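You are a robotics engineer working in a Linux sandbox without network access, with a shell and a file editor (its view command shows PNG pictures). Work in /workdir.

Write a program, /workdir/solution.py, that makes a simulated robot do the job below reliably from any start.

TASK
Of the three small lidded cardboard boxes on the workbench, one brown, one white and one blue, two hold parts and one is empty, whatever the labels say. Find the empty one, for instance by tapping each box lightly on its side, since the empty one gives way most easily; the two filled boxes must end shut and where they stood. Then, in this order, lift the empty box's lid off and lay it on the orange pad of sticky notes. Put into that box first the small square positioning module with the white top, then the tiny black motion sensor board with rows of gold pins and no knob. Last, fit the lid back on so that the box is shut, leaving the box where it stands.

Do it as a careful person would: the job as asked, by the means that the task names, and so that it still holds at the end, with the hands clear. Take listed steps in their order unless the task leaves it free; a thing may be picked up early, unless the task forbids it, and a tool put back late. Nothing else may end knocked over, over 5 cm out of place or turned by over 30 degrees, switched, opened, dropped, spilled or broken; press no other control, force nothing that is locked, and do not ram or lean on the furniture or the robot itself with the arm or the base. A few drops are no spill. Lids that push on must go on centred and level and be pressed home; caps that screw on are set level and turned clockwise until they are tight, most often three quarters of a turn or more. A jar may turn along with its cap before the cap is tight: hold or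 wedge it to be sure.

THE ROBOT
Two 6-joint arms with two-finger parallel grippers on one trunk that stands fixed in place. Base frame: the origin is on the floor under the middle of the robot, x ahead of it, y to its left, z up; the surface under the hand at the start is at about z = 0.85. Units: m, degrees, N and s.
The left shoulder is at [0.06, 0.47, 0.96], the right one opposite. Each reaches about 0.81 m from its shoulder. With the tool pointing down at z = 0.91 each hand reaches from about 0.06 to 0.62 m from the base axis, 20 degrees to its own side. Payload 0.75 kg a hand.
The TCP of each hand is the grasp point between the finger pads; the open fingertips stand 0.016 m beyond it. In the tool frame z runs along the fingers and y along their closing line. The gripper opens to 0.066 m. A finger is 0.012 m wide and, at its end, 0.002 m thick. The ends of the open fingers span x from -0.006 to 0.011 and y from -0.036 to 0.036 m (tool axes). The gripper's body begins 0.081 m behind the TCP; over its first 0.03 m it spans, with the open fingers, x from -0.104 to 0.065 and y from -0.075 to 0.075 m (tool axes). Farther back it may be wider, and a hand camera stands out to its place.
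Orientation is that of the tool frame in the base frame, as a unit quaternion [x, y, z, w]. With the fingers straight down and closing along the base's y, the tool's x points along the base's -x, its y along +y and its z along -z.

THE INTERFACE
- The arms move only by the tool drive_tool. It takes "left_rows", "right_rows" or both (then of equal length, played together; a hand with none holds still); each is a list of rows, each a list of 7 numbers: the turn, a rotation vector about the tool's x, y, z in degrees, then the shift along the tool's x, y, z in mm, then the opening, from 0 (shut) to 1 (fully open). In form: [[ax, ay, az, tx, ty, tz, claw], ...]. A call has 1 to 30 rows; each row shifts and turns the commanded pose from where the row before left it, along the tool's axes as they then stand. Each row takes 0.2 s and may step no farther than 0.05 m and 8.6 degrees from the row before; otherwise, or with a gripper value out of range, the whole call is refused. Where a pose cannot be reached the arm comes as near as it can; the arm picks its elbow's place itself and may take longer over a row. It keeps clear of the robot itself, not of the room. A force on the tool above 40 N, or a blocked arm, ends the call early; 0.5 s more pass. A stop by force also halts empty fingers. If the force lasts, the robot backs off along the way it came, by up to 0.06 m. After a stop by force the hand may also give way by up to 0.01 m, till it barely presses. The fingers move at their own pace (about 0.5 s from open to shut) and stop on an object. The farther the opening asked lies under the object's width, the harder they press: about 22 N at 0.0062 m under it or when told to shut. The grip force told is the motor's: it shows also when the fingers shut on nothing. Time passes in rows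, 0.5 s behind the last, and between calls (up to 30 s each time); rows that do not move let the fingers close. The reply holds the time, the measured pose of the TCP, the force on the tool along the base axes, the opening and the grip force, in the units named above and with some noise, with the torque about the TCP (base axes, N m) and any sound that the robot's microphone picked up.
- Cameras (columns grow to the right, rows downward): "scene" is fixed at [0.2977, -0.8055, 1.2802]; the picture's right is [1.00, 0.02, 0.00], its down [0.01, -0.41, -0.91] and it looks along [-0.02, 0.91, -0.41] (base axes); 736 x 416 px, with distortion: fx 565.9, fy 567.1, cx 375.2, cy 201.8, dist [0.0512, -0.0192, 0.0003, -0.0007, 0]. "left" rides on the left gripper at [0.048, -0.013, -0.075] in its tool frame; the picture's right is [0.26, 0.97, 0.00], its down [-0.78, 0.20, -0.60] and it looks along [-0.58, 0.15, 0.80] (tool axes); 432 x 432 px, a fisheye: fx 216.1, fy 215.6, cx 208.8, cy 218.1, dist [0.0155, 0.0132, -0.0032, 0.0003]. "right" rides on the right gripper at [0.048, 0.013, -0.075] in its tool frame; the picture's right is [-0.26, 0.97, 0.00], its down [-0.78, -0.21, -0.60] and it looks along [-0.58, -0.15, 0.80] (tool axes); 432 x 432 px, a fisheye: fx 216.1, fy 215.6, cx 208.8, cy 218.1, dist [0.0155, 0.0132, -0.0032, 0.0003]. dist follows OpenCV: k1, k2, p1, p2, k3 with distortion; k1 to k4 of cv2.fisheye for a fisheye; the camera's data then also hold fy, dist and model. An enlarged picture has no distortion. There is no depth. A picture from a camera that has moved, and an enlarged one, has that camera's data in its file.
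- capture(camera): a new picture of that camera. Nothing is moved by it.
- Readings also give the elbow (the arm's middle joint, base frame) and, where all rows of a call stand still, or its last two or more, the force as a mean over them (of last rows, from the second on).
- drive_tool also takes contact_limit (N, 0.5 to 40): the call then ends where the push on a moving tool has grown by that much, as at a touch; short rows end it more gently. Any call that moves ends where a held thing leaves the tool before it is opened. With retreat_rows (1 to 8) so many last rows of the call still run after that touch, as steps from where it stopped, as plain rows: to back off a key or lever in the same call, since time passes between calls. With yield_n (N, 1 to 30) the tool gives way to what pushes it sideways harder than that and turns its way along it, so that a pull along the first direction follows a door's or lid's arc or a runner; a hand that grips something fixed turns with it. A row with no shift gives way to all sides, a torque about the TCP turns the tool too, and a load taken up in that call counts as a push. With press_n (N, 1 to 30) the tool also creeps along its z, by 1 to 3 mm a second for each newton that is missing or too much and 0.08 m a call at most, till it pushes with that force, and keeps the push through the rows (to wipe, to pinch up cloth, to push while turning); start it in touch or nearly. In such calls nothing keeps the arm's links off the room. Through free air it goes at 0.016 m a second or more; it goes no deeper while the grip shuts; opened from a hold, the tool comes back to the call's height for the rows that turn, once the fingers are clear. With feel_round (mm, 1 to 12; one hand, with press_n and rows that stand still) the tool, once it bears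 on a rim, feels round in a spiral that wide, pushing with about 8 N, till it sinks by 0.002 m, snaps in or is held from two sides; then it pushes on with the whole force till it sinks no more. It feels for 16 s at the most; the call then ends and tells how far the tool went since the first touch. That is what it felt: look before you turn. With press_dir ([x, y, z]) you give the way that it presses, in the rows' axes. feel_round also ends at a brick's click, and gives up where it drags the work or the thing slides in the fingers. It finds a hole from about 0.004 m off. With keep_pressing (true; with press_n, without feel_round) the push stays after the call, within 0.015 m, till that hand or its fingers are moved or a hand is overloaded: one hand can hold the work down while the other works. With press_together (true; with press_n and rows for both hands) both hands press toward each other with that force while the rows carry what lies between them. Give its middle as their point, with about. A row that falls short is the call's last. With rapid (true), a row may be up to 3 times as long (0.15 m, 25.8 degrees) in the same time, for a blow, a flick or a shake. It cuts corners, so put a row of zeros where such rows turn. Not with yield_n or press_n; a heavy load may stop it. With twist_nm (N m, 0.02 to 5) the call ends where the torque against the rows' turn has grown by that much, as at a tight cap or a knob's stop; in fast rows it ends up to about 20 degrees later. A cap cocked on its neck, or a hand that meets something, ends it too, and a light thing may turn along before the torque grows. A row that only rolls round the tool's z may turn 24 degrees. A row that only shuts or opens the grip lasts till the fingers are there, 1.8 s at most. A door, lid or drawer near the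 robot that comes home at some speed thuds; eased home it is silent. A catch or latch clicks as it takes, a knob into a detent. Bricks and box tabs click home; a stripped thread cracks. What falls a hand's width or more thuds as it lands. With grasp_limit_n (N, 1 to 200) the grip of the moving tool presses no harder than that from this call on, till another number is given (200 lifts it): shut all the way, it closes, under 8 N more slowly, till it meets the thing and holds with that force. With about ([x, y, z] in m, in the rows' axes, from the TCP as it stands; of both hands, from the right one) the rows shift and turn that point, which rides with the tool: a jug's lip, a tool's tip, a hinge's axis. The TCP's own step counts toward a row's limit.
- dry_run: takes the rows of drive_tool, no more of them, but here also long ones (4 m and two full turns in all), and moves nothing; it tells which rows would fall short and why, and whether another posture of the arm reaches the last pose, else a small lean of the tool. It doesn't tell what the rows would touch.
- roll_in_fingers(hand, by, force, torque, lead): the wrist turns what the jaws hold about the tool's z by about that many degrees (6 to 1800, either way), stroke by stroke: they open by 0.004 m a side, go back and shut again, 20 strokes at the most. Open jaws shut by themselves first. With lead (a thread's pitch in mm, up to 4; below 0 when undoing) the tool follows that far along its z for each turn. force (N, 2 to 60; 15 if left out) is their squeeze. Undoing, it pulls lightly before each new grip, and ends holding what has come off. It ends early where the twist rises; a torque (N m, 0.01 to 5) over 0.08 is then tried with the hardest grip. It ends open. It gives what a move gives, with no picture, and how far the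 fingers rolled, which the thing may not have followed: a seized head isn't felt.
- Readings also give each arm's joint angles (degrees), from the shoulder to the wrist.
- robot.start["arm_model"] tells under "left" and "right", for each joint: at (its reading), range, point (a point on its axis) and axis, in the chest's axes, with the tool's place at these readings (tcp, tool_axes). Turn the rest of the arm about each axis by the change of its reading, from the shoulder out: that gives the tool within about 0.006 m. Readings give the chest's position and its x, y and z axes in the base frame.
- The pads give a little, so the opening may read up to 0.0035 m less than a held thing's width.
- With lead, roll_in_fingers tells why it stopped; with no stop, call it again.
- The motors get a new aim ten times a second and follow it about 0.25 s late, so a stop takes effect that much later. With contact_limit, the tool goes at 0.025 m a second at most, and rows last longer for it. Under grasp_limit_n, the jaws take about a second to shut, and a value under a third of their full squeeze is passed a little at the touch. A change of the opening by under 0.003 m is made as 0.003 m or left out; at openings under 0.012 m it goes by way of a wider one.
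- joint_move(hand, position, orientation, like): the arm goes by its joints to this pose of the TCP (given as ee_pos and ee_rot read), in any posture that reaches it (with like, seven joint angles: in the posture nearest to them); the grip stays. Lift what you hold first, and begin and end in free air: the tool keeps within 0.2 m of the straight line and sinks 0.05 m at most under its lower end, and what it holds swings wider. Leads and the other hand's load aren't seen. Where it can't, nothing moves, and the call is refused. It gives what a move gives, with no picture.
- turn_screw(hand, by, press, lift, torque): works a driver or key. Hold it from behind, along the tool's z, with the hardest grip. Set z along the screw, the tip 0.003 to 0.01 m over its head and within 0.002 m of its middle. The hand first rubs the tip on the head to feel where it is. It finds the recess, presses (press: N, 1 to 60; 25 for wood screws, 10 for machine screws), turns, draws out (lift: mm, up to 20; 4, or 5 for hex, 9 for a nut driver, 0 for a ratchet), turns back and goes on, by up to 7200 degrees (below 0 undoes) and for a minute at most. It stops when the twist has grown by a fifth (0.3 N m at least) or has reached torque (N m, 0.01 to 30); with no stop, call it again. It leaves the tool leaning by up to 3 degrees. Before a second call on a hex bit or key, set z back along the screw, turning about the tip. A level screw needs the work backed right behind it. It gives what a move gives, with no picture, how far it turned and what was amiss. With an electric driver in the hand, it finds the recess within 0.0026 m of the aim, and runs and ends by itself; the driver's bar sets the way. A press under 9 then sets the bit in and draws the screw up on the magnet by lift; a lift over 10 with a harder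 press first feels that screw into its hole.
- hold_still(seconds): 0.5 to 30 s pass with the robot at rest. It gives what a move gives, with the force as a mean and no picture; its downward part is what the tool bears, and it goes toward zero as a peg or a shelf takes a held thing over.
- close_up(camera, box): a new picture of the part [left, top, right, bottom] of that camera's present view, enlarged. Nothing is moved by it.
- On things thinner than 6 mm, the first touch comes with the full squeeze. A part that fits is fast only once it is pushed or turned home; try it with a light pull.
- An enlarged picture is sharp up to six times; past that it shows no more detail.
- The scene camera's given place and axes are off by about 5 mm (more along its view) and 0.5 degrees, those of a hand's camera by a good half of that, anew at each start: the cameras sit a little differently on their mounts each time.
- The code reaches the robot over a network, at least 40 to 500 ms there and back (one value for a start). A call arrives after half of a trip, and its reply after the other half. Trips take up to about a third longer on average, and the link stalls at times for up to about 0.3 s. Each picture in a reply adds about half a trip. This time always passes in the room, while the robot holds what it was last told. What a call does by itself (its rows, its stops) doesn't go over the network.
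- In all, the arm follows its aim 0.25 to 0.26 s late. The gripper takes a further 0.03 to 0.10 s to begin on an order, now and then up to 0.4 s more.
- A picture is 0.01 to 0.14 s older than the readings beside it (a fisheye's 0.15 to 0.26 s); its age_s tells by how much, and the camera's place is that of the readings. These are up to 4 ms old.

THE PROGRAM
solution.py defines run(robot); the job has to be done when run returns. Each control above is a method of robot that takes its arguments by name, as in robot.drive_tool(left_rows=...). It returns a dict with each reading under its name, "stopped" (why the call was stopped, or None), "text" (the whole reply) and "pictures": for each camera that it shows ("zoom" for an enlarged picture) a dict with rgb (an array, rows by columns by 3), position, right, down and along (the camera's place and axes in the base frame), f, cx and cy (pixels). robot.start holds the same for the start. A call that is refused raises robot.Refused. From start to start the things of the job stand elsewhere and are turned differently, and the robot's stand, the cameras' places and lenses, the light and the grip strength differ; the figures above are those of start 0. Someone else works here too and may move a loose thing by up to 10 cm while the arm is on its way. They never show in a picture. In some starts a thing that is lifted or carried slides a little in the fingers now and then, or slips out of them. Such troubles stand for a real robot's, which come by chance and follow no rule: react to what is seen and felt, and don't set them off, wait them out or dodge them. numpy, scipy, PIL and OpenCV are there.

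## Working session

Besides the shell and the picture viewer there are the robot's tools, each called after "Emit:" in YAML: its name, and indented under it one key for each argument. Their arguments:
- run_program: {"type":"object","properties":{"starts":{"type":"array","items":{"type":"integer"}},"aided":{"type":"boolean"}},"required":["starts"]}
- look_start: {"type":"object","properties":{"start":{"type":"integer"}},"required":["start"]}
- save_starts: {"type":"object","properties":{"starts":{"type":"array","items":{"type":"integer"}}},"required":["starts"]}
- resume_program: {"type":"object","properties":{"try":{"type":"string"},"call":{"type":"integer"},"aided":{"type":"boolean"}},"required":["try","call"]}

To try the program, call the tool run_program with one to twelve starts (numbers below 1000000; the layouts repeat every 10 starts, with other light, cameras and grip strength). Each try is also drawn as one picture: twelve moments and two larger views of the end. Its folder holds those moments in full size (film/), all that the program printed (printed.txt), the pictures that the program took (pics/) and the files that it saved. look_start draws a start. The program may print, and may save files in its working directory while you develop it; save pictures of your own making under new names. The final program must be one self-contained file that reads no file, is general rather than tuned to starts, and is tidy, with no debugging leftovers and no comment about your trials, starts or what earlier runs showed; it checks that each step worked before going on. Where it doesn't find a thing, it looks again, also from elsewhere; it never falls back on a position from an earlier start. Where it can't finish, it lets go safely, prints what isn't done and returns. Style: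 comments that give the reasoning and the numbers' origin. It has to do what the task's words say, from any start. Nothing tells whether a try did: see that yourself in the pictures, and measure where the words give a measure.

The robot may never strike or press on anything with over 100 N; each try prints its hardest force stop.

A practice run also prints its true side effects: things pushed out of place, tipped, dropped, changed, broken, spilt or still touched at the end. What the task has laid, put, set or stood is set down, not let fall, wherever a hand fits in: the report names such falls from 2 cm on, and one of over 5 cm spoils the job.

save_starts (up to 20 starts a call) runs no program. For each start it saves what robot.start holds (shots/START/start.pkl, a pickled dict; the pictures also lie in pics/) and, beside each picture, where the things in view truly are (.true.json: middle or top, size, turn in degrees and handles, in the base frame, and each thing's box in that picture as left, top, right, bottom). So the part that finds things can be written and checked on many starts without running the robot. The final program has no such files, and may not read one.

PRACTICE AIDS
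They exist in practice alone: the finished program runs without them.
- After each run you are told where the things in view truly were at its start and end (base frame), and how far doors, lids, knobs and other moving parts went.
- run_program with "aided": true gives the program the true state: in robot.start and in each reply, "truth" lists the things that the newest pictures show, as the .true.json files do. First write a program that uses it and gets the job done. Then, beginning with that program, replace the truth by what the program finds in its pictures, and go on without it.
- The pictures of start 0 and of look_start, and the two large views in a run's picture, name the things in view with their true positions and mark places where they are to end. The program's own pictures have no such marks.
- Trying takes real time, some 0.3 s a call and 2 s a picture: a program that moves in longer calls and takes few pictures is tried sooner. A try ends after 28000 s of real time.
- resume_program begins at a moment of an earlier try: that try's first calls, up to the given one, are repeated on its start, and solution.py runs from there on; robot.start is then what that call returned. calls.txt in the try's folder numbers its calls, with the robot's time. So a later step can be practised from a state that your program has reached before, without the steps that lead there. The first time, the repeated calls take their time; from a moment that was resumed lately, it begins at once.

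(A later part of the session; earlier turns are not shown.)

```bash
cd /workdir; cat dev/p3_arm.py dev/p4_find.py
```

```text
# ---------------------------------------------------------------- the arms

FULL_OPENING = 66 * MM
PINCH = np.array([2.8, 0, 16]) * MM     # midway between the ends of the fingertips, in the tool frame
WRIST = np.array([0, 0, -0.2])          # where the wrist's axes meet, from the arm's model
REACH = 0.58                            # of the wrist from the shoulder; at 0.606 the elbow is straight
MOUNT = Pose(np.array([48.2, 12.8, -74.8]) * MM,        # the right camera; the left one is its mirror image
             np.array([[-0.2560, 0.9667, 0.0], [-0.7759, -0.2056, -0.5964], [-0.5766, -0.1525, 0.8027]]).T)


def finger(width, side, length):
    """Corners of a finger from the pinch: four at its 10 by 2 mm end, four `length` behind them."""
    end = np.array([[5, -0.1, 0], [-4.9, -0.1, 0], [-4.9, 2, 0], [5, 2, 0]]) * MM + [0, width / 2, 0]
    taper = np.array([[0.203, 0.096, -1], [-0.351, 0.096, -1], [-0.351, 0.426, -1], [0.203, 0.426, -1]])
    return np.r_[end, end + taper * length] * [1, side, 1]


class Arm:
    """One arm with its camera. All its poses are those of the pinch, in a frame that is kept level
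    and at the right height by what the camera sees, since the readings are degrees off."""

    JOINTS = [0, 1, 3, 4, 5, 6]         # the readings' third joint does not exist on this arm

    def __init__(self, robot, side):
        self.robot, self.side, self.sign = robot, side, 1 if side == "left" else -1
        model, chest = robot.start["arm_model"][side], np.array(robot.start["chest position"])
        self.model_angles = np.radians(model["at"])[self.JOINTS]
        self.model_points = np.array(model["point"])[self.JOINTS] + chest
        self.model_axes = unit(np.array(model["axis"])[self.JOINTS])
        self.model_tcp = np.array(model["tcp"]) + chest
        self.shoulder = self.model_points[1]
        mirror = np.diag([1, -self.sign, 1])
        self.mount = Pose(mirror @ MOUNT.p, Rotation.from_matrix(mirror @ MOUNT.R * [-self.sign, 1, 1]).as_matrix())
        self.camera = Pose(-PINCH) @ self.mount
        self.lens = robot.start["pictures"][side]
        self.level, self.roll, self.rise = np.eye(3), 0.0, 0.0
        self.learnt = np.zeros((2, 6))
        self.opening, self.load, self.ready = 1.0, None, False
        self.take(robot.start)
        self.aim = self.read

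    def take(self, reply):
        self.reply = reply
        self.read = Pose(reply[self.side + "_ee_pos"], Rotation.from_quat(reply[self.side + "_ee_rot"]).as_matrix())
        self.joints = np.radians(reply[self.side + "_joint angles"])[self.JOINTS]
        self.width = reply[self.side + "_grip_width"]

    def plane(self, point):
        """Axes that turn with the first joint, as do the errors of the joints after it."""
        return turn(UP * np.arctan2(*(point - self.shoulder)[1::-1]))

    def corrected(self, read):
        plane = self.plane(read.p)
        return Pose(read.p + UP * self.rise, plane @ self.level @ plane.T @ read.R).spun(self.roll) @ Pose(PINCH)

    def as_read(self, pose):
        tool = (pose @ Pose(-PINCH)).spun(-self.roll)
        plane = self.plane(tool.p)
        return Pose(tool.p - UP * self.rise, plane @ self.level.T @ plane.T @ tool.R)

    @property
    def pose(self):
        return self.corrected(self.read)

    # -- reach

    def stretch(self, read):
        return np.linalg.norm(read(WRIST) - self.shoulder)

    def angles(self, read):
        """The tool's swing from upright (in the axes of its heading), that heading and the last
        joint's roll. The heading counts on from 'away from the shoulder', which the roll cannot pass."""
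        axis = np.cross(read.R[:, 2], UP)
        swing = axis / np.sinc(np.arcsin(min(1.0, np.linalg.norm(axis))) / np.pi)
        away = np.arctan2(*(read(WRIST) - self.shoulder)[1::-1])
        roll = (Pose(R=turn(-swing) @ read.R).yaw - away) % (2 * np.pi) - np.pi
        heading = away + np.pi + roll
        return swing @ turn(UP * heading), heading, roll

    def reaches(self, *poses, spare=0.0):
        return all(0.2 + spare < self.stretch(read) < REACH - spare and abs(self.angles(read)[2]) < 160 * DEG
                   for read in map(self.as_read, poses))

    def leaning(self, pose, spare=0.0):
        """The pose, tipped toward the shoulder as far as needed to be in reach."""
        axis = unit(np.cross(UP, self.shoulder - pose.p))
        for angle in np.arange(0, 41, 2) * DEG:
            tipped = pose.moved(np.r_[0, 0, 0, axis * angle])
            if self.stretch(self.as_read(tipped)) < REACH - spare:
                break
        return tipped

    # -- moving

    def jacobian(self, joints):
        chain, points, axes = Pose(), [], []
        for point, axis, angle in zip(self.model_points, self.model_axes, joints - self.model_angles):
            points.append(chain(point))
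            axes.append(chain.R @ axis)
            chain = chain @ Pose(point, turn(axis * angle)) @ Pose(-point)
        return np.c_[np.cross(axes, chain(self.model_tcp) - points), axes].T

    def lag(self, read):
        """How far each joint trails its command: by its sag under the arm's weight, and by its friction
        in the way it turns. Both grow as the arm stretches out; what is typical is refined on the way."""
        out = apart(read(WRIST), self.shoulder) - 0.45
        return self.learnt + DEG * np.array([[0, -0.7 - 4 * out, 0.1 + 2 * out, 0, 0, 0],
                                             [0.15, 1.1 + 1.6 * out, 0.35, 0.3, 0.05, 0.15]])

    def between(self, first, last, step):
        """Readings on the straight way, each at most `step` and 7 degrees on from the one before."""
        (swing, heading, _), (last_swing, last_heading, _) = self.angles(first), self.angles(last)
        angle = np.linalg.norm(last_swing - swing) + abs(last_heading - heading)
        count = int(max(1, np.ceil(np.linalg.norm(last.p - first.p) / step), np.ceil(angle / (7 * DEG))))
        stages = (np.linspace(a, b, count + 1)[1:] for a, b in ((first.p, last.p), (swing, last_swing), (heading, last_heading)))
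        return [Pose(p, turn(UP * h) @ turn(s) @ hand(p, 0).R) for p, s, h in zip(*stages)]

    def send(self, aims, **options):
        """Drives through commanded poses, a row for each. Returns why it was stopped, if it was."""
        for k in range(0, len(aims), 30):
            rows = []
            for aim in aims[k:k + 30]:
                step = self.aim.inverse() @ aim
                rows.append(np.r_[turn_vector(step.R) / DEG, step.p / MM, self.opening].tolist())
                self.aim = aim
            self.take(self.robot.drive_tool(**{self.side + "_rows": rows}, **options))
            if self.reply["stopped"]:
                self.aim = self.read
                raise Trouble(f"the {self.side} arm was stopped: {self.reply['stopped']}")

    def move(self, *targets, step=25 * MM, touching=False):
        """Moves through the targets on straight lines.

        A joint's lag is up to a centimetre at the tool. So each joint's command leads by its lag,
        and is eased back to the middle of its friction at the end, lest the joint creep on."""
        way = [self.read]
        for target in targets:
            way += self.between(way[-1], self.as_read(target), step)
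        way[1:-1] = [self.as_read(self.leaning(self.corrected(read), -15 * MM)) for read in way[1:-1]]
        joints, run, aims = self.joints, np.zeros(6), [self.aim]
        for here, there in zip(way, way[1:]):
            change = np.linalg.solve(self.jacobian(joints), here.to(there))
            joints = joints + change
            run = np.where(run * change > 0, run, 0) + change       # since the joint last turned back
            turning = np.sign(run) * (abs(run) > np.array([0.02, 0.03, 0.03, 0.15, 0.15, 0.2]) * DEG)   # 0.3 mm at the tool
            sag, friction = self.lag(there)
            for goal in (here, there) if here is way[0] else (there,):
                aims += self.between(aims[-1], goal.moved(self.jacobian(joints) @ (sag + turning * friction)), 0.045)
        pushed, j0 = aims[-1], self.joints  #dev
        pushed = aims[-1]
        self.send(aims[1:] + [pushed] * 2 + self.between(pushed, way[-1].moved(self.jacobian(joints) @ sag), 0.045))
        log("J", self.side, int(touching), *[f"{x:.3f}" for x in np.r_[apart(way[-1](WRIST), self.shoulder), np.r_[j0, self.joints, run, sag, friction, np.linalg.solve(self.jacobian(self.joints), self.read.to(way[-1]))] / DEG, turning, len(way)]])
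        if not touching:
            trailing = np.linalg.solve(self.jacobian(self.joints), self.read.to(pushed))
            surprise = np.clip(trailing - sag - turning * friction, -0.5 * DEG, 0.5 * DEG)
            self.learnt += surprise * [0.35 * abs(turning), 0.15 * turning]

    def settle(self, target, tolerance=1.2 * MM):
        """Moves to the target and corrects what is left, as long as that is over the tolerance."""
        for tries_left in range(5)[::-1]:
            self.move(target, step=10 * MM)
            miss = self.pose.to(target)
            off = max(np.hypot(*miss[:2]), abs(miss[2]))
            log("settle", miss[:3] / MM, miss[3:] / DEG)
            if off < tolerance and np.linalg.norm(miss[3:]) < 1.5 * DEG:
                return
            if off > tolerance + (3 + 1.5 * tries_left) * MM:       # more than friction: something is in the way
                raise Trouble(f"the {self.side} hand stays {off / MM:.0f} mm off its aim")

    def grip(self, width, force=200):
        self.opening = min(1.0, width / FULL_OPENING)
        self.send([self.aim] * 4, grasp_limit_n=force)

    # -- seeing

    def view(self, picture):
        view = View(picture, self.pose @ self.camera)
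        view.read = self.read
        for side in (-1, 1):
            view.hide(self.pose(finger(self.width, side, 0.05)))
        if self.load is not None:
            view.hide(self.pose(self.load))
        return view

    def wide_view(self):
        return self.view(self.robot.capture(camera=self.side)["pictures"][self.side])

    def close_view(self, points, margin):
        """An enlarged picture that holds the points with a margin. The enlargement covers the
        asked box after undistortion, so that box is solved for."""
        q = (self.pose @ self.camera).inverse()(points)
        depth = np.maximum(q[:, 2:], 0.02)
        wanted = np.r_[((q[:, :2] - margin) / depth).min(0), ((q[:, :2] + margin) / depth).max(0)]
        lens = View(self.lens, Pose())
        matrix = np.r_[np.c_[np.diag(lens.f), lens.c], [[0, 0, 1]]]

        def window(box):
            border = np.stack(np.meshgrid(np.linspace(box[0], box[2], 3), np.linspace(box[1], box[3], 3)), -1)
            rays = cv2.fisheye.undistortPoints(border.reshape(-1, 1, 2), matrix, lens.dist)[:, 0]
            return np.r_[rays.min(0), rays.max(0)]

        middle = lens.project(np.r_[(wanted[:2] + wanted[2:]) / 2, 1])
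        box = least_squares(lambda b: window(b) - wanted, np.r_[middle - 10, middle + 10]).x
        limit = np.array(lens.hidden.shape[::-1])
        low = np.clip(np.rint(box[:2]), 0, limit - 8)
        box = [int(b) for b in np.r_[low, np.clip(np.rint(box[2:]), low + 8, limit)]]
        return self.view(self.robot.close_up(camera=self.side, box=box)["pictures"]["zoom"])

    def calibrate_camera(self):
        """Finds where the camera sits on the hand, to millimetres unknown, from how it sees the
        ends of the open fingers against the bright bench. Returns whether it did."""
        views, edges, rays = [], [], []
        shifts = np.stack(np.meshgrid(*[np.arange(-150, 151, 3)] * 2), -1).reshape(-1, 1, 2)
        for side in (-1, 1):
            view = self.close_view(self.pose(finger(self.width, side, 12 * MM)), 9 * MM)
            view.pose, view.hidden[:] = self.camera, 0
            outline = finger(self.width, side, 15 * MM)[[[7, 3], [0, 1], [1, 5]]]
            # First the shift in the picture that makes the outline dark inside and bright outside.
            uv = view.project(np.linspace(outline[:, 0], outline[:, 1], 22, axis=1)[:, 1:-1])
            outward = unit(np.gradient(uv, axis=1))[..., ::-1] * [-side, side]
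            grey = np.log(cv2.GaussianBlur(view.rgb.mean(2), (0, 0), 2) + 20)
            outside, inside = (view.sample(shifts + (uv + k * outward).reshape(-1, 2), grey) for k in (6, -6))
            shift = shifts[np.minimum(outside - inside, 0.7).mean(1).argmax(), 0]
            tip = outline[1].mean(0)
            ray = view.pose.R @ unit(np.r_[(view.project(tip) + shift - view.c) / view.f, 1])
            views.append(view)
            edges.extend(outline[:, None])
            rays.append((np.eye(3) - np.outer(ray, ray), tip))
        # The camera is where the lines of sight to the two tips meet; the edges then refine that.
        eye = np.linalg.solve(sum(across for across, _ in rays), sum(across @ tip for across, tip in rays))
        fingers, quality = fit_outline(views, lambda *_: edges, Pose(self.camera.p - eye), (5 * MM, 0.1 * DEG), 1.5 * MM)
        if quality < 0.7 or np.linalg.norm(fingers.p) > 15 * MM:
            return False
        self.camera = fingers.inverse() @ self.camera
        return True

    def set_level(self, top, height):
        """Corrects the frame by a face that is known to be level and at this height, as it was just
        fitted. Returns the face's pose in the corrected frame."""
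        seen = self.pose.inverse() @ top
        self.level = turn(np.cross(top.R[:, 2], UP) @ self.plane(self.read.p)) @ self.level
        top = self.pose @ seen
        self.rise += height - top.p[2]
        return flat(top.p, top.yaw, height)

    def set_roll(self, top, top_before, hand_before):
        """Corrects the hand's roll by a level face that was just seen from two places: with a false
        roll, it seems to have moved across the line between them. Returns the face's pose."""
        seen = self.pose.inverse() @ top
        lever = ((top_before.p - hand_before.p) - (top.p - self.pose.p)) * [1, 1, 0]
        self.roll += np.cross(lever, top_before.p - top.p)[2] / (lever @ lever)
        return self.set_level(self.pose @ seen, top.p[2])

# ---------------------------------------------------------------- the things

def colours(view, pose, outer, inner=(0, 0)):
    """The colours seen on a face, within one centred rectangle and outside another (in mm)."""
    plan = Plan(view, pose, np.array(outer) * MM / 2, 0.5 * MM)
    return plan.rgb[plan.shown & (abs(plan.local) >= np.array(inner) * MM / 2).any(-1)] + 1


def under(view, height):
    """The middle of the patch of bench that a wide view is searched in."""
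    return flat(view.pose.p + 0.05 * view.pose.R[:, 2], 0, height).p


class Thing:
    """Something of the job, and where it was last seen."""

    period = np.pi      # it looks the same when turned by this much

    def __init__(self, name, rest=None):
        self.name = name
        self.rest = rest        # the height of its top, while it is known to lie level there
        self.pose, self.lost = None, True

    def place(self, pose):
        self.pose, self.lost = pose.spun_toward(self.pose or pose, self.period), False

    def guesses(self, view):
        """Points in a wide view that are worth a closer look. Clutter scores up to 0.8, the thing more."""
        heights = [self.rest] if self.rest else BENCH + self.size[2] + np.array([0, 8, 16]) * MM
        found = [entry for height in heights
                 for entry in find_rectangles(view, under(view, height), 0.2, self.size, 2 * MM, count=4)]
        log("  guesses", self.name, [round(score, 2) for score, _ in found])
        return [pose.p for score, pose in sorted(found, key=lambda entry: -entry[0]) if score > 0.65]

    def stances(self):
        """How much higher than expected it may lie, and at what slope. A search forgives about 4 mm."""
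        return [(lift * MM, (0, 0, 0)) for lift in (0, -4, 4)]

    def see(self, view, point, radius):
        """Its pose, if a close view shows it within the radius of the point."""
        pose, quality = None, 0.75
        for lift, slope in self.stances():
            trial, trial_quality = self.fit(view, onto_height(view, point, point[2] + lift), radius, slope)
            log("    fit", self.name, lift / MM, trial, trial_quality)
            if trial_quality > quality and self.confirm(view, trial):
                pose, quality = trial, trial_quality
            if quality > 0.95:
                break
        return pose

    def confirm(self, view, pose):
        return True


class Pad(Thing):
    size, period, lid_rise = PAD, np.pi / 2, LID[2]

    def fit(self, view, point, radius, slope):
        return fit_outline([view], block_outline(PAD), find_rectangles(view, point, radius, PAD, MM)[0][1])

    def confirm(self, view, pose):
        red, green, blue = np.median(colours(view, pose, (70, 70)), 0)
        log("    pad colour", red, green, blue)
        return red > green > blue and red > 1.2 * blue


class Box(Thing):
    """An open box, known by its rim."""

    size, lid_rise = BOX, CARD

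    def __init__(self, colour):
        super().__init__(colour + " box", BENCH + BOX[2])
        self.lid = Lid(colour, self)
        self.empty = None       # not known until it has been opened
        self.filling, self.taken_end = 0.0, 0

    def fit(self, view, point, radius, slope):
        rim = [[outer, inner] for outer, inner in zip(sides(BOX), sides(BOX - 2 * CARD))]
        pose = find_rectangles(view, point, radius, BOX - 2 * CARD, 0.6 * MM)[0][1]
        return fit_outline([view], lambda *_: rim, pose, reach=2 * MM)

    def lookout(self, arm, pose):
        """Where a hand that is turned like this pose has the whole box clear of its fingers."""
        ahead = unit(pose.R[:, 0] * [1, 1, 0])
        back = (self.pose(corners(BOX)) - self.pose.p) @ ahead
        return arm.leaning(Pose(self.pose.p - ahead * (back.max() + 10 * MM), pose.R).level_with(CARRY + 5 * MM))

    def contents(self, view):
        """The share of the floor that shows sharp detail, which bare card does not have, and the
        end of the box (1 or -1) where most of that is."""
        plan = Plan(view, self.pose.raised(CARD - BOX[2]), BOX[:2] / 2 - 2 * CARD, 0.5 * MM)
        eye = self.pose.inverse()(view.pose.p)
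        at_rim = eye[:2] + (plan.local - eye[:2]) * eye[2] / (eye[2] + BOX[2] - CARD)
        seen = plan.shown & (abs(at_rim) < BOX[:2] / 2 - 2.5 * CARD).all(-1)
        if seen.mean() < 0.5:
            raise Trouble(f"too little of the {self.name}'s floor shows")
        tone = np.log(cv2.GaussianBlur(plan.rgb, (0, 0), 1) + 20)
        detail = seen & (np.linalg.norm(np.gradient(tone, axis=(0, 1)), axis=0).max(2) > 0.06)
        log("  contents", self.name, seen.mean(), f"{detail.sum() / seen.sum():.3f}", plan.local[detail, 0].sum())
        return detail.sum() / seen.sum(), np.sign(plan.local[detail, 0].sum())


class Lid(Thing):
    size, width, squeeze, gap = LID, LID[1], 6, 9 * MM       # 6 N holds it and does not dent card
    pinch = -6.5 * MM * UP

    def __init__(self, colour, box):
        super().__init__(colour + " lid", SHUT_TOP)
        self.colour, self.box = colour, box

    def place(self, pose):
        super().place(pose)
        if self.rest == SHUT_TOP:
            self.box.place(self.pose.raised(-CARD))

    def stances(self):
        """A lid that slipped may lie on anything, or lean on a box by its end or by its side."""
        if self.rest or not self.lost:
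            return super().stances()
        return ([(lift * MM, (0, 0, 0)) for lift in (0, -8, 8, -15, 15)] +
                [(lift * MM, np.array(slope) * DEG) for lift in (0, 8) for slope in ((0, 18, 0), (14, 0, 0), (28, 0, 0))])

    def fit(self, view, point, radius, slope):
        pose = find_rectangles(view, point, radius, LID, MM, slope)[0][1]
        return fit_outline([view], block_outline(LID, None if self.colour == "white" else LABEL), pose)

    def confirm(self, view, pose):
        """Whether it has a white label with a line of print, and card of this lid's colour. That is
        taken against the label, so the light's colour drops out: blue gives -0.8, brown 0.5."""
        areas = ((24, 5),), ((50, 26), (99, 13)), ((69, 43), (58, 34))
        ink, paper, card = (colours(view, pose, *area) for area in areas)
        if min(len(ink), len(paper), len(card)) < 100:
            return False
        white = np.median(paper, 0)
        red, _, blue = np.log(np.median(card, 0) / white)
        colour = "blue" if red - blue < -0.3 else "brown" if red - blue > 0.25 else "white"
        return colour == self.colour and np.percentile(ink.mean(1), 15) < 0.7 * white.mean()

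    def lookout(self, arm, pose):
        """Where the hand looks at a lid's place from: so far aside that a held lid does not hide it."""
        return (pose @ Pose(np.array([-42, 60 * arm.sign, 0]) * MM)).level_with(max(pose.p[2] + 30 * MM, CARRY))

    def spots(self, arm, grip, target):
        """The hand's poses that put it on a box or the pad, each with its cost."""
        for spin in np.arange(0, 2 * np.pi, target.period):
            yield 0, target.pose.raised(target.lid_rise).spun(spin) @ grip.inverse()


class Part(Thing):
    squeeze, gap = 10, 7 * MM

    def guesses(self, view):
        """Points where something about 2 cm wide differs from its ground: first of all by being
        greyer than the wood; with less weight by being brighter or darker, as on a mat or a lid."""
        pitch = 1.5 * MM
        plan = Plan(view, flat(under(view, BENCH + 6 * MM), 0), 0.2, pitch)
        tone = np.log(plan.rgb + 20)
        orange, bright = tone[..., 0] - tone[..., 2], tone.mean(2)
        disc = cv2.getStructuringElement(cv2.MORPH_ELLIPSE, (23, 23))     # 35 mm: just too wide for a part
        odd = sum(weight * np.minimum(cv2.morphologyEx(image, kind, disc), 0.35) for weight, image, kind in (
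            (1, orange, cv2.MORPH_BLACKHAT), (0.3, bright, cv2.MORPH_TOPHAT), (0.3, bright, cv2.MORPH_BLACKHAT)))
        # Along every line through a blob it stands out; along an edge or a strip it does not.
        odd, reach = cv2.GaussianBlur(odd * plan.shown, (0, 0), 4 * MM / pitch), 20 * MM / pitch
        shifts = np.round([[reach * np.cos(a), reach * np.sin(a)] for a in np.arange(8) * np.pi / 8]).astype(int)
        score = odd - np.max([(np.roll(odd, s, (0, 1)) + np.roll(odd, -s, (0, 1))) / 2 for s in shifts], 0)
        score *= np.linalg.norm(plan.local, axis=2) < 0.2
        return [plan.points[index] for value, index in peaks(score, 25 * MM / pitch, 5) if value > 0.04]

    def lookout(self, arm, pose):
        return pose.level_with(CARRY + 5 * MM)

    def spots(self, arm, grip, box):
        """The hand's poses that hold it just over the floor at a free end of the box, as near to
        that end as the fingers allow. Tilt, nearness to the middle and a tight fit add to the cost."""
        inside, wall = box.pose.inverse(), BOX / 2 - CARD
        for spin in np.arange(4) * np.pi / 2:
            upright = box.pose.raised(self.size[2] + CARD - BOX[2]).spun(spin) @ grip.inverse()
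            pose = arm.leaning(upright, 25 * MM)
            body = inside((pose @ grip)(block(self.size + [8 * MM, 8 * MM, 0])))      # with a berth for errors
            lift = CARD - BOX[2] + self.drop - body[:, 2].min()
            ends, backs = np.concatenate([inside(pose(finger(self.width + RELEASE, side, 0.05))).reshape(2, 4, 3)
                                          for side in (-1, 1)], 1) + UP * lift
            all_in = np.r_[body, ends, ends - (backs - ends) * ends[:, 2:] / (backs - ends)[:, 2:]]     # up to the rim
            low, high = all_in.min(0), all_in.max(0)
            room = wall[1] - (high[1] - low[1]) / 2
            for end in {-1, 1} - {box.taken_end}:
                shift = np.array([end * (wall[0] - 1.5 * MM) - (high if end > 0 else low)[0], -(low[1] + high[1]) / 2, lift])
                outward = end * (body[:, 0].mean() + shift[0])
                cost = np.linalg.norm(upright.to(pose)[3:]) / DEG - outward / MM + 10 * max(0, 2.5 - room / MM)
                if room > 0:
                    yield cost, Pose(pose.p + box.pose.R @ shift, pose.R)


class Module(Part):
    """A white square with a dark rim, on a slightly larger board."""

    size, width, period, drop = MODULE, MODULE[1], np.pi / 2, 1.5 * MM
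    pinch = -4.5 * MM * UP

    def fit(self, view, point, radius, slope):
        pose = find_rectangles(view, point, radius, MODULE_TOP, 0.5 * MM)[0][1]
        pose, quality = fit_outline([view], block_outline(MODULE_TOP), pose, (20 * MM, 3 * DEG), 1.2 * MM)
        return flat(pose.p, pose.yaw), quality      # so small a face tells its tilt only to some degrees

    def confirm(self, view, pose):
        top, rim = colours(view, pose, (15, 15), (9, 9)), colours(view, pose, (19, 19), (18.2, 18.2))
        if min(len(top), len(rim)) >= 20: log("    module rim", np.median(rim) / np.percentile(top.mean(1), 5))
        return min(len(top), len(rim)) >= 20 and np.median(rim) < 0.65 * np.percentile(top.mean(1), 5)


class Sensor(Part):
    """A black board that slopes up onto its pins, known by the pattern of gold on it."""

    size, width, period, drop = SENSOR, SENSOR[1], 2 * np.pi, 3 * MM
    pinch = np.array([0.5, 0, -8.5]) * MM
    BOARD = Pose(np.array([-2.4, 0, -6]) * MM, turn([0, -33 * DEG, 0]))     # its middle and slope

    # The middles and sizes of the gold pads in mm: five along either side, and four patches.
    PADS = [(side * x, -side * 7.7, 2.1, 2.5) for side in (-1, 1) for x in (8.4, 5.9, 3.35, 0.8, -7.4)]
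    PADS += [(7.8, -3.3, 3.3, 2.8), (9.5, 3.55, 1.7, 2.7), (-4.4, 3.05, 2.8, 1.7), (2.4, -2.9, 3.0, 1.2)]

    def stances(self):
        return super().stances()[:1]

    def fit(self, view, point, radius, slope):
        """Correlates the pattern with the picture's green less blue, which only gold has much of."""
        x, y = np.meshgrid(np.arange(-100, 101) / 10, np.arange(-80, 81) / 10)
        pattern = sum((abs(x - a) < length / 2) & (abs(y - b) < width / 2) for a, b, length, width in self.PADS)
        pattern = cv2.GaussianBlur(pattern.astype(np.float32), (0, 0), 5)[::5, ::5]
        points = np.dstack([x, y, 0 * x])[::5, ::5].reshape(-1, 3) * MM
        found, point = [], point + UP * self.BOARD.p[2]
        for yaw in np.arange(0, 360, 8) * DEG:
            plane = flat(point, yaw) @ Pose(R=self.BOARD.R)
            plan = Plan(view, plane, radius + np.array([13, 11]) * MM, 0.5 * MM)
            gold = cv2.GaussianBlur(plan.rgb[..., 1] - plan.rgb[..., 2], (0, 0), 1)
            _, score, _, (column, row) = cv2.minMaxLoc(cv2.matchTemplate(gold, pattern, cv2.TM_CCOEFF_NORMED))
            middle = plan.points[row + len(pattern) // 2, column + len(pattern.T) // 2]
            found.append((score, Pose(onto_height(view, middle, point[2]), plane.R)))
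        gold = cv2.GaussianBlur(view.rgb[..., 1] - view.rgb[..., 2], (0, 0), 0.4 * MM / view.pixel_size(point))
        wanted = unit(pattern.ravel() - pattern.mean())

        def refined(start):
            def misfit(twist):
                u, v = view.project(start.moved(twist)(points)).T
                seen = map_coordinates(gold, [v, u], output=float, order=1, mode="nearest")
                return np.r_[unit(seen - seen.mean() + 1e-6) - wanted, 0.3 * twist[3:5]]

            result = least_squares(misfit, np.zeros(6), x_scale=np.repeat([MM, 3 * DEG], 3), max_nfev=30)
            board = start.moved(result.x)
            return flat(board.p, board.yaw) @ Pose(-self.BOARD.p), 1 - result.cost      # the correlation, as both are unit vectors

        best = sorted(found, key=lambda entry: -entry[0])[:3]
        return max((refined(pose) for _, pose in best), key=lambda entry: entry[1])
```

```bash
cd /workdir; cat dev/p5_job.py
```

```text
# ---------------------------------------------------------------- the job

TRIES = 4       # for each step
FAR = 100       # the cost, in degrees of lean, of a place out of reach, which takes a stop on the way


class Job:
    def __init__(self, robot):
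        self.arms = [Arm(robot, side) for side in ("left", "right")]
        self.boxes = [Box(colour) for colour in ("white", "blue", "brown")]
        self.pad = Pad("pad of sticky notes", BENCH + PAD[2])
        self.parts = [Module("positioning module"), Sensor("motion sensor board")]
        self.loose = [box.lid for box in self.boxes] + [self.pad] + self.parts
        self.arm = self.arms[1]                 # the one at work; it is parked before the other moves
        self.held, self.grip = None, None       # what it holds, and that thing's pose in the hand

    # -- getting about

    def travel(self, target):
        """Goes over everything on the bench to the target. An empty hand goes higher and faster."""
        here = self.arm.pose
        height = CARRY + (0 if self.held else min(0.03, apart(here.p, target.p) / 3))
        way = [pose.level_with(height) for pose in (here, target) if pose.p[2] < height]
        self.arm.move(*way, target, step=20 * MM if self.held else 35 * MM)

    def park(self):
        self.travel(hand([0.28, 0.45 * self.arm.sign, 1.05], np.pi))

    def use(self, arm):
        if arm is not self.arm:
            self.park()
            self.arm = arm

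    # -- finding

    def lookouts(self, near):
        """Places to search from, the nearest first; then a second set that looks another way."""
        for x, ys, sideways in ((0.375, (0.08, 0.25, 0.42), False), (0.4, (0.02, 0.17, 0.34, 0.51), True)):
            poses = [(arm, hand([x, y * arm.sign, 1.04], arm.sign * np.pi / 2 if sideways else np.pi))
                     for arm in self.arms for y in ys]
            for arm, pose in sorted(poses, key=lambda entry: apart(entry[1].p, near)):
                yield arm, arm.leaning(pose)

    def close_view(self, thing, point, radius):
        return self.arm.close_view(point + corners(np.hypot(*thing.size[:2]) * np.ones(3)) * 0.85, radius)

    def note(self, thing, pose):
        """Takes note of where a thing was seen, if it was. One that lies level keeps the arm's frame true."""
        if pose:
            thing.place(self.arm.set_level(pose, thing.rest) if thing.rest else pose)
        log("  note", thing.name, pose, self.arm.side, "level", turn_vector(self.arm.level)[:2] / DEG, "rise", self.arm.rise / MM)
        return pose is not None

    def scan(self, things):
        """Looks for the things from where the hand is, and yields those that it finds."""
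        wide, close = self.arm.wide_view(), {}
        keep("wide", wide)
        for thing in things:
            for point in thing.guesses(wide):
                if tuple(point) not in close:
                    close[tuple(point)] = self.close_view(thing, point, 15 * MM)
                    keep("scan " + thing.name, close[tuple(point)], point=point)
                view = close[tuple(point)]
                pose = thing.see(view, point, 15 * MM)
                # The arm's frame may have been corrected since the picture was taken.
                if self.note(thing, pose and self.arm.pose @ self.arm.camera @ view.pose.inverse() @ pose):
                    yield thing
                    break

    def find(self, *things):
        """Searches for those of the things whose place is not known."""
        known = [thing.pose.p for thing in things if thing.lost and thing.pose]
        for arm, pose in self.lookouts(known[0] if known else np.array([0.35, 0.0])):
            lost = [thing for thing in things if thing.lost]
            if lost and arm.ready:
                self.use(arm)
                self.travel(pose)
                list(self.scan(lost))
        if any(thing.lost for thing in things):
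            raise Trouble("not found: " + ", ".join(thing.name for thing in things if thing.lost))

    def look(self, thing, slack):
        """Measures a thing from where the hand is, and returns the view. It must be within the slack
        of where it was expected: if not, what was planned no longer holds."""
        expected = thing.pose
        view = self.arm.close_view(expected(block(thing.size)), slack)
        keep("look " + thing.name, view, expected=expected)
        pose = thing.see(view, expected.p, slack)
        if not self.note(thing, pose):
            thing.lost = True
            list(self.scan([thing]))
            raise Trouble(f"the {thing.name} is not where it was")
        view.pose = self.arm.pose @ self.arm.camera
        if apart(thing.pose.p, expected.p) > slack or abs((expected.inverse() @ thing.pose).yaw) > 20 * DEG:
            raise Trouble(f"the {thing.name} has moved")
        return view

    def prepare(self):
        """Calibrates each arm: its camera on its fingers, and its frame on a lid or the pad."""
        for arm in (arm for arm in self.arms if not arm.ready):
            self.use(arm)
            self.park()
            calibrated = arm.calibrate_camera()
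            log("calibrated", arm.side, calibrated, (arm.camera.p + PINCH - arm.mount.p) / MM)
            for pose in (pose for owner, pose in self.lookouts([0.35, 0.0]) if owner is arm and not arm.ready):
                self.travel(pose)
                calibrated = calibrated or arm.calibrate_camera()
                mark = calibrated and next(self.scan([thing for thing in self.loose if thing.rest]), None)
                if mark:
                    self.align(mark)

    def align(self, mark):
        """Looks at a level thing from either side of it, with the hand turned alike."""
        arm, sights = self.arm, []
        middle = arm.leaning(hand(mark.pose.p + 0.07 * UP, arm.sign * np.pi / 2) @ Pose([-0.025, 0, 0]), 30 * MM)
        for side in (-1, 1):
            self.travel(middle @ Pose([0, 0.03 * side, 0]))
            self.look(mark, 35 * MM)
            sights.append((mark.pose, arm.pose))
        mark.place(arm.set_roll(mark.pose, *sights[0]))
        arm.ready = True
        log("roll", arm.side, arm.roll / DEG)

    # -- planning

    def crowding(self, thing, points):
        """How much nearer than 8 mm the points come to the other things, in mm."""
        others = [other for other in self.loose + self.boxes if other is not thing and other.pose]
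        gaps = [np.max(np.c_[abs(local[:, :2]) - other.size[:2] / 2, local[:, 2]], axis=1).min()
                for other in others for local in [other.pose.inverse()(points)]]
        return max(0.0, 8 - min(gaps) / MM)

    def spot(self, thing, target, arm, grip, start, spare=0.0):
        """The best pose for a hand that comes from the start to put a thing on or into a target, after its cost."""
        options = [(cost + 0.05 * np.linalg.norm(start.to(pose)[3:]) / DEG, pose) for cost, pose in thing.spots(arm, grip, target)
                   if arm.reaches(pose, thing.lookout(arm, pose), spare=spare)]
        return min(options, key=lambda option: option[0], default=(FAR, None))

    def plan(self, thing, targets):
        """The arm and the grasp, in the thing's axes, that take it to the targets with the least lean
        and with room for the fingers. A hand leans only about its closing line, so both fingers stay as deep."""
        options = []
        for arm in (arm for arm in self.arms if arm.ready):
            for heading in np.arange(0, 2 * np.pi, min(np.pi, thing.period)):
                for lean in np.arange(-20, 31, 2.5) * DEG:
                    grasp = hand(thing.pinch + UP * 4 * MM * abs(np.sin(lean)), heading, lean)
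                    pose = thing.pose @ grasp
                    if arm.reaches(pose, pose.raised(LOOK), thing.lookout(arm, pose), spare=10 * MM):
                        fingers = [finger(thing.width + 2 * thing.gap, side, length * MM) for side in (-1, 1) for length in (10, 20, 30)]
                        cost = pose.tilt / DEG + 5 * self.crowding(thing, pose(np.concatenate(fingers)))
                        cost += sum(self.spot(thing, target, arm, grasp.inverse(), pose, 10 * MM)[0] for target in targets)
                        options.append((cost + 2 * (arm is not self.arm) + 20 * apart(pose.p, arm.shoulder), arm, grasp))
        if not options:
            raise Trouble(f"the {thing.name} is out of reach")
        cost, arm, grasp = min(options, key=lambda option: option[0])
        log("plan", thing.name, cost, arm.side, thing.pose @ grasp)
        return arm, grasp

    # -- handling

    def take(self, thing, *targets):
        """Picks a thing up so that it can be brought to any of the targets."""
        self.find(thing, *targets)
        arm, grasp = self.plan(thing, targets)
        self.use(arm)
        self.travel(thing.lookout(arm, thing.pose @ grasp))
        arm.grip(thing.width + 2 * thing.gap)
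        self.look(thing, 20 * MM)
        before = thing.pose, arm.pose
        arm.move((thing.pose @ grasp).raised(LOOK))
        self.look(thing, 8 * MM)
        if thing.rest:
            thing.place(arm.set_roll(thing.pose, *before))
            log("roll", arm.side, arm.roll / DEG)
        arm.settle(thing.pose @ grasp)
        self.held, self.grip, thing.rest = thing, arm.pose.inverse() @ thing.pose, None
        self.grip.p[1] = 0      # the fingers centre it
        arm.load = self.grip(block(thing.size))
        arm.grip(0, thing.squeeze)
        log("gripped", thing.name, arm.width / MM, self.grip)
        if not self.holding():
            raise Trouble(f"the fingers missed the {thing.name}")
        arm.move(arm.pose.raised(10 * MM), step=4 * MM, touching=True)
        arm.move(arm.pose.level_with(CARRY))
        self.regard()

    def holding(self):
        return abs(self.arm.width - self.held.width) < 6 * MM

    def regard(self):
        """Measures how the held thing sits in the fingers, where it may slide."""
        thing, arm = self.held, self.arm
        expected, arm.load = arm.pose @ self.grip, None
        view = arm.close_view(expected(block(thing.size)), 8 * MM)
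        keep("held " + thing.name, view, expected=expected)
        pose = thing.see(view, expected.p, 8 * MM)
        log("regard", thing.name, pose and expected.inverse() @ pose.spun_toward(expected, thing.period))
        if pose:
            pose = Pose(pose.p, expected.R) if thing in self.parts else pose.spun_toward(expected)
            self.grip = arm.pose.inverse() @ pose
        arm.load = self.grip(block(thing.size))

    def aim(self, target):
        """The hand's pose that puts the held thing on or into the target."""
        pose = self.spot(self.held, target, self.arm, self.grip, self.arm.pose)[1]
        if pose is None:
            self.put_aside(target.pose.p)
            raise Trouble(f"the {target.name} is too far to get to in one go")
        return pose

    def bring(self, target):
        """Carries the held thing up to the target, and measures both there. Returns the view of the target."""
        self.travel((target if self.held in self.parts else self.held).lookout(self.arm, self.aim(target)))
        view = self.look(target, 20 * MM)
        self.regard()
        return view

    def release(self, gap):
        """Opens the fingers by the gap and draws them up."""
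        thing, arm = self.held, self.arm
        thing.pose, self.held, arm.load = arm.pose @ self.grip, None, None
        arm.grip(arm.width + gap)
        arm.move(arm.pose.raised(LOOK), step=8 * MM, touching=True)
        arm.grip(FULL_OPENING)

    def set_down(self, pose):
        self.travel(pose.raised(5 * MM))
        self.arm.settle(pose.raised(3 * MM), 2 * MM)
        self.arm.move(pose.raised(-MM), step=2 * MM, touching=True)
        self.release(10 * MM)

    def put_aside(self, near):
        """Sets the held thing down on the free piece of bench that is nearest to a point."""
        thing, arm = self.held, self.arm
        yaw = (arm.pose @ self.grip).yaw
        places = [flat((x, y), yaw, BENCH + thing.size[2]) for x in np.arange(0.25, 0.43, 0.01) for y in np.arange(-0.5, 0.5, 0.01)]
        cover = np.concatenate([corners((thing.size + 0.03) * [a, b, 1]) for a in (0, 0.5, 1) for b in (0, 0.5, 1)])
        for place in sorted(places, key=lambda place: apart(place.p, near)):
            if not self.crowding(thing, place(cover)) and arm.reaches((place @ self.grip.inverse()).raised(LOOK), spare=10 * MM):
                return self.set_down(place @ self.grip.inverse())
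        raise Trouble(f"there is no room to set the {thing.name} down")

    def free_hand(self):
        """After a trouble: sets down what is still held, or gives up for lost what has slipped out."""
        thing, arm = self.held, self.arm
        if thing:
            arm.grip(0, thing.squeeze)
            if self.holding():
                self.travel(arm.pose.level_with(max(CARRY, arm.pose.p[2])))
                return self.put_aside(arm.pose.p)
            thing.pose, thing.lost, self.held, arm.load = arm.pose @ self.grip, True, None, None
        if arm.pose.p[2] < CARRY:
            arm.move(arm.pose.level_with(CARRY), step=8 * MM, touching=True)
        if arm.opening < 1:
            arm.grip(FULL_OPENING)

    def check_lid(self, lid, target):
        """Looks whether the lid that was just let go lies level on the target. One that rides on a
        box's rim by one end is 5 degrees off, and one that rides on all of it 6 mm too high."""
        self.look(lid, 12 * MM)
        seat = target.pose.raised(target.lid_rise)
        log("check", lid.name, seat.spun_toward(lid.pose, target.period).inverse() @ lid.pose)
        if lid.pose.tilt > 2.8 * DEG or abs(lid.pose.p[2] - seat.p[2]) > 3.5 * MM or apart(lid.pose.p, seat.p) > 12 * MM:
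            raise Trouble(f"the {lid.name} does not sit right on the {target.name}")
        lid.rest = SHUT_TOP if target is lid.box else target.rest + target.lid_rise
        self.note(lid, lid.pose)

    def fit_lid(self, box):
        """The lid has half a millimetre of play, less than the arm's aim. So it goes on like a shoe
        box's: tipped, one corner hooked over the box's corner, drawn against it and lowered level."""
        arm, rim = self.arm, box.pose.spun_toward(self.aim(box) @ self.grip)
        corner = np.r_[np.sign(rim.inverse()(arm.shoulder)[:2]), 0]     # the nearest: tipping then saves reach
        axis = unit(np.cross(UP, corner * BOX[[1, 0, 2]]))              # the diagonal across that corner

        def at(beyond, depth, tilt):
            """The lid's low corner so many mm beyond the box's on both sides and under its rim."""
            pivot = Pose(corner * (BOX / 2 + beyond * MM) - UP * depth * MM, turn(axis * tilt * DEG))
            return rim @ pivot @ Pose(UP * LID[2] - corner * BOX / 2) @ self.grip.inverse()

        # At 11 degrees the lid's side corners are 7 mm over its low one, so 3.5 mm deep is halfway.
        arm.move(at(7, -15, 11), step=15 * MM)
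        arm.settle(at(7, -5, 11), 2 * MM)
        arm.settle(at(7, 3.5, 11), 1.5 * MM)
        # Drawing 6 mm too far makes sure of the touch; the light box slides along, and is taken back.
        arm.move(at(-2.5, 3.5, 11), step=3 * MM, touching=True)
        log("  miss", arm.pose.to(at(-2.5, 3.5, 11))[:3] / MM)
        arm.move(*[at(-2.5 - 3.5 * k, 3.5 + 1.5 * k, 11 * (1 - k)) for k in np.arange(1, 7) / 6], touching=True)
        log("  miss", arm.pose.to(at(-6, 5, 0))[:3] / MM)
        arm.move(at(0, 5.5, 0), step=4 * MM, touching=True)
        log("  miss", arm.pose.to(at(0, 5.5, 0))[:3] / MM)
        arm.move(at(0, 9, 0), step=4 * MM, touching=True)       # 2.5 mm past home, to press it on
        log("  miss", arm.pose.to(at(0, 9, 0))[:3] / MM)
        self.release(14 * MM)
        self.check_lid(box.lid, box)

    # -- the steps

    def survey(self):
        self.prepare()
        self.find(*self.loose)

    def open_if_empty(self, box):
        """Lifts the lid and looks into the box. An empty box's lid goes on the pad, any other back on."""
        self.take(box.lid, *{None: (box, self.pad), True: (self.pad,), False: (box,)}[box.empty])
        if not box.empty:
            # Bare card shows up to 3 % of detail, parts 40 % or more.
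            box.empty = bool(box.contents(self.bring(box))[0] < 0.12)
            print(f"The {box.name} is {'empty' if box.empty else 'filled'}.")
        if box.empty:
            self.bring(self.pad)
            self.set_down(self.aim(self.pad))
            self.check_lid(box.lid, self.pad)
        else:
            self.fit_lid(box)

    def has_come_in(self, box):
        """Looks whether there is more in the box than before."""
        self.find(box)
        poses = [(arm, box.lookout(arm, hand(box.pose.p, box.pose.yaw + spin)))
                 for arm in self.arms if arm.ready for spin in (0, np.pi)]
        arm, pose = min(poses, key=lambda entry: entry[1].tilt + 0.3 * abs(entry[0].angles(entry[1])[2]) + 0.2 * (entry[0] is not self.arm))
        self.use(arm)
        self.travel(pose)
        filling, end = box.contents(self.look(box, 20 * MM))
        if filling < box.filling + 0.04:
            return False
        box.filling, box.taken_end = filling, end
        return True

    def put_in(self, part, box):
        if part.lost and self.has_come_in(box):
            return
        self.take(part, box)
        self.bring(box)
        pose = self.aim(box)
        log("in box", box.pose.inverse() @ pose @ self.grip, box.pose.inverse() @ pose)
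        self.travel(pose.level_with(CARRY))
        self.arm.settle(pose.level_with(box.pose.p[2] + 12 * MM), 1.5 * MM)
        self.arm.move(pose, step=5 * MM)
        log("  miss", self.arm.pose.to(pose)[:3] / MM)
        self.release(RELEASE)
        part.lost = True
        if not self.has_come_in(box):
            raise Trouble(f"the {part.name} is not in the {box.name}")

    def shut(self, box):
        self.take(box.lid, box)
        self.bring(box)
        self.fit_lid(box)

    def attempt(self, step, *things):
        """Does a step. Each one begins by finding what it needs, so after a trouble it can begin anew."""
        for _ in range(TRIES):
            try:
                log("STEP", step.__name__, *[thing.name for thing in things], self.arm.reply["clock"])
                self.free_hand()
                return step(*things)
            except Trouble as trouble:
                print(f"Trouble: {trouble}.")
                log("TROUBLE", trouble)
        raise Trouble(f"no success in {TRIES} tries")


def run(robot):
    job = Job(robot)
    to_do = ["find the empty box and lay its lid on the pad", "put the positioning module in",
             "put the motion sensor board in", "fit the lid back on"]
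    try:
        job.attempt(job.survey)
        for box in job.boxes:
            job.attempt(job.open_if_empty, box)
            if box.empty:
                break
        else:
            raise Trouble("none of the boxes looks empty")
        to_do.pop(0)
        for part in job.parts:
            job.attempt(job.put_in, part, box)
            to_do.pop(0)
        job.attempt(job.shut, box)
        print(f"Done: both parts are in the {box.name}, and it is shut.")
    except (Trouble, robot.Refused) as trouble:
        print(f"Giving up ({trouble}). Not done: {'; '.join(to_do)}.")
    try:
        job.attempt(job.park)
    except (Trouble, robot.Refused) as trouble:
        print(f"The {job.arm.side} hand could not be cleared: {trouble}.")
```

```bash
cd /workdir; cat dev/v.py dev/L.sh dev/build.sh dev/ed.py dev/t10.py dev/lay.py
```

```text
import sys,glob,pickle; sys.path.insert(0,'/workdir/dev')
from lib import *; from mont import mont
def load(path):
    d,k=pickle.load(open(path,'rb')); un=lambda x: Pose(x[1],x[2]) if isinstance(x,tuple) and len(x)==3 and isinstance(x[0],str) else x
    v=View.__new__(View); v.__dict__.update({a:un(b) for a,b in d.items()}); v.rgb=v.rgb.astype(np.float32)
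    return v,{a:un(b) for a,b in k.items()}
def im(path):
    v,k=load(path); i=v.rgb[...,::-1].astype(np.uint8).copy()
    cs,_=cv2.findContours(v.hidden,cv2.RETR_LIST,cv2.CHAIN_APPROX_NONE); cv2.drawContours(i,cs,-1,(0,255,0),1)
    cv2.putText(i,path.split('start')[-1].replace('/views','')[:-3],(3,14),0,.5,(0,0,255),1); return i
def files(run,*ns): return [f for n in ns for f in sorted(glob.glob(f'/workdir/runs/{run}*/views/{int(n):03d}_*' if n.isdigit() else f'/workdir/runs/{run}*/views/*{n}*'))]
if __name__=='__main__':   # v.py cols scale run:n,n,...
    fs=[f for a in sys.argv[3:] for f in files(a.split(':')[0],*a.split(':')[1].split(','))]
    mont([im(f) for f in fs],int(sys.argv[1]),'/workdir/dev/m1.png',float(sys.argv[2]))
grep -v -e '^    ' -e '  view' -e guesses -e 'note.*None' -e '^J ' /workdir/runs/$1*/log.txt | grep -v -E "${2:-NOTHING}" | cut -c1-170
cd /workdir/dev; cat p[0-9]_*.py > lib.py; cp lib.py ../solution.py
class F:
    def __init__(s,n): s.n='/workdir/dev/'+n; s.t=open(s.n).read()
    def __enter__(s): return s
    def __exit__(s,*e):
        if e[0] is None: open(s.n,'w').write(s.t)
    def rep(s,a,b):
        assert s.t.count(a)==1,(s.t.count(a),a); s.t=s.t.replace(a,b)
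    def cut(s,a,b,new):
        assert s.t.count(a)==1,(s.t.count(a),a); i=s.t.index(a); j=s.t.index(b,i+len(a)) if b else len(s.t); s.t=s.t[:i]+new+s.t[j:]
from v import *
ims=[]
for r,n in(('018_start1','46'),('018_start1','47'),('018_start1','49'),('018_start1','82'),('018_start3','44'),('018_start3','45')):
    f=files(r,n)[0]; v,k=load(f); b=Box('white'); t=b if 'box' in f else b.lid
    p=t.see(v,k['expected'].p,.02).spun_toward(k['expected'])
    rim=[[a,c] for a,c in zip(sides(BOX),sides(BOX-2*CARD))]
    ol=rim if t is b else block_outline(LID)(p.inverse()(v.pose.p),v.pixel_size(p.p))
    S=1.5; i=cv2.resize(v.rgb[...,::-1].astype(np.uint8),None,fx=S,fy=S,interpolation=cv2.INTER_CUBIC)
    for g in ol:
        for e in g:
            for u in v.project(p(np.linspace(*e,12))): cv2.circle(i,((u+.5)*S-.5).round().astype(int).tolist(),1,(0,0,255),-1)
    ims.append(i); print(n,'f',v.f,'c',v.c,'px',v.pixel_size(p.p)*1000, 'eye',p.inverse()(v.pose.p)*1000)
mont(ims,3,'dev/m1.png')
import numpy as np
BY=[-.017,.039,-.039,.044,.111,-.055,.191,.237,.195,-.19]
P=[(.384,-.257),(.293,-.118),(.312,-.309),(.256,-.132),(.315,-.007),(.239,-.156),(.305,.008),(.238,-.037),(.293,.091),(.239,-.439)]
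M=[(.415,.071),(.432,.132),(.434,-.06),(.328,.102),(.406,.225),(.329,.006),(.421,.283),(.447,.289),(.418,.274),(.434,-.073)]
S=[(.426,-.13),(.378,-.123),(.426,-.271),(.392,-.116),(.399,-.03),(.421,-.284),(.407,.111),(.431,.107),(.433,.158),(.351,-.277)]
def layout(s):
    k=s%10; x=.05*(k==0); y=BY[k]
    return {n:np.array(v) for n,v in dict(blue=(.25+x,y,.873),white=(.38+x,y,.873),brown=(.28+x,y+.16,.873),pad=(*P[k],.86),module=(*M[k],.856),sensor=(*S[k],.863)).items()}
```

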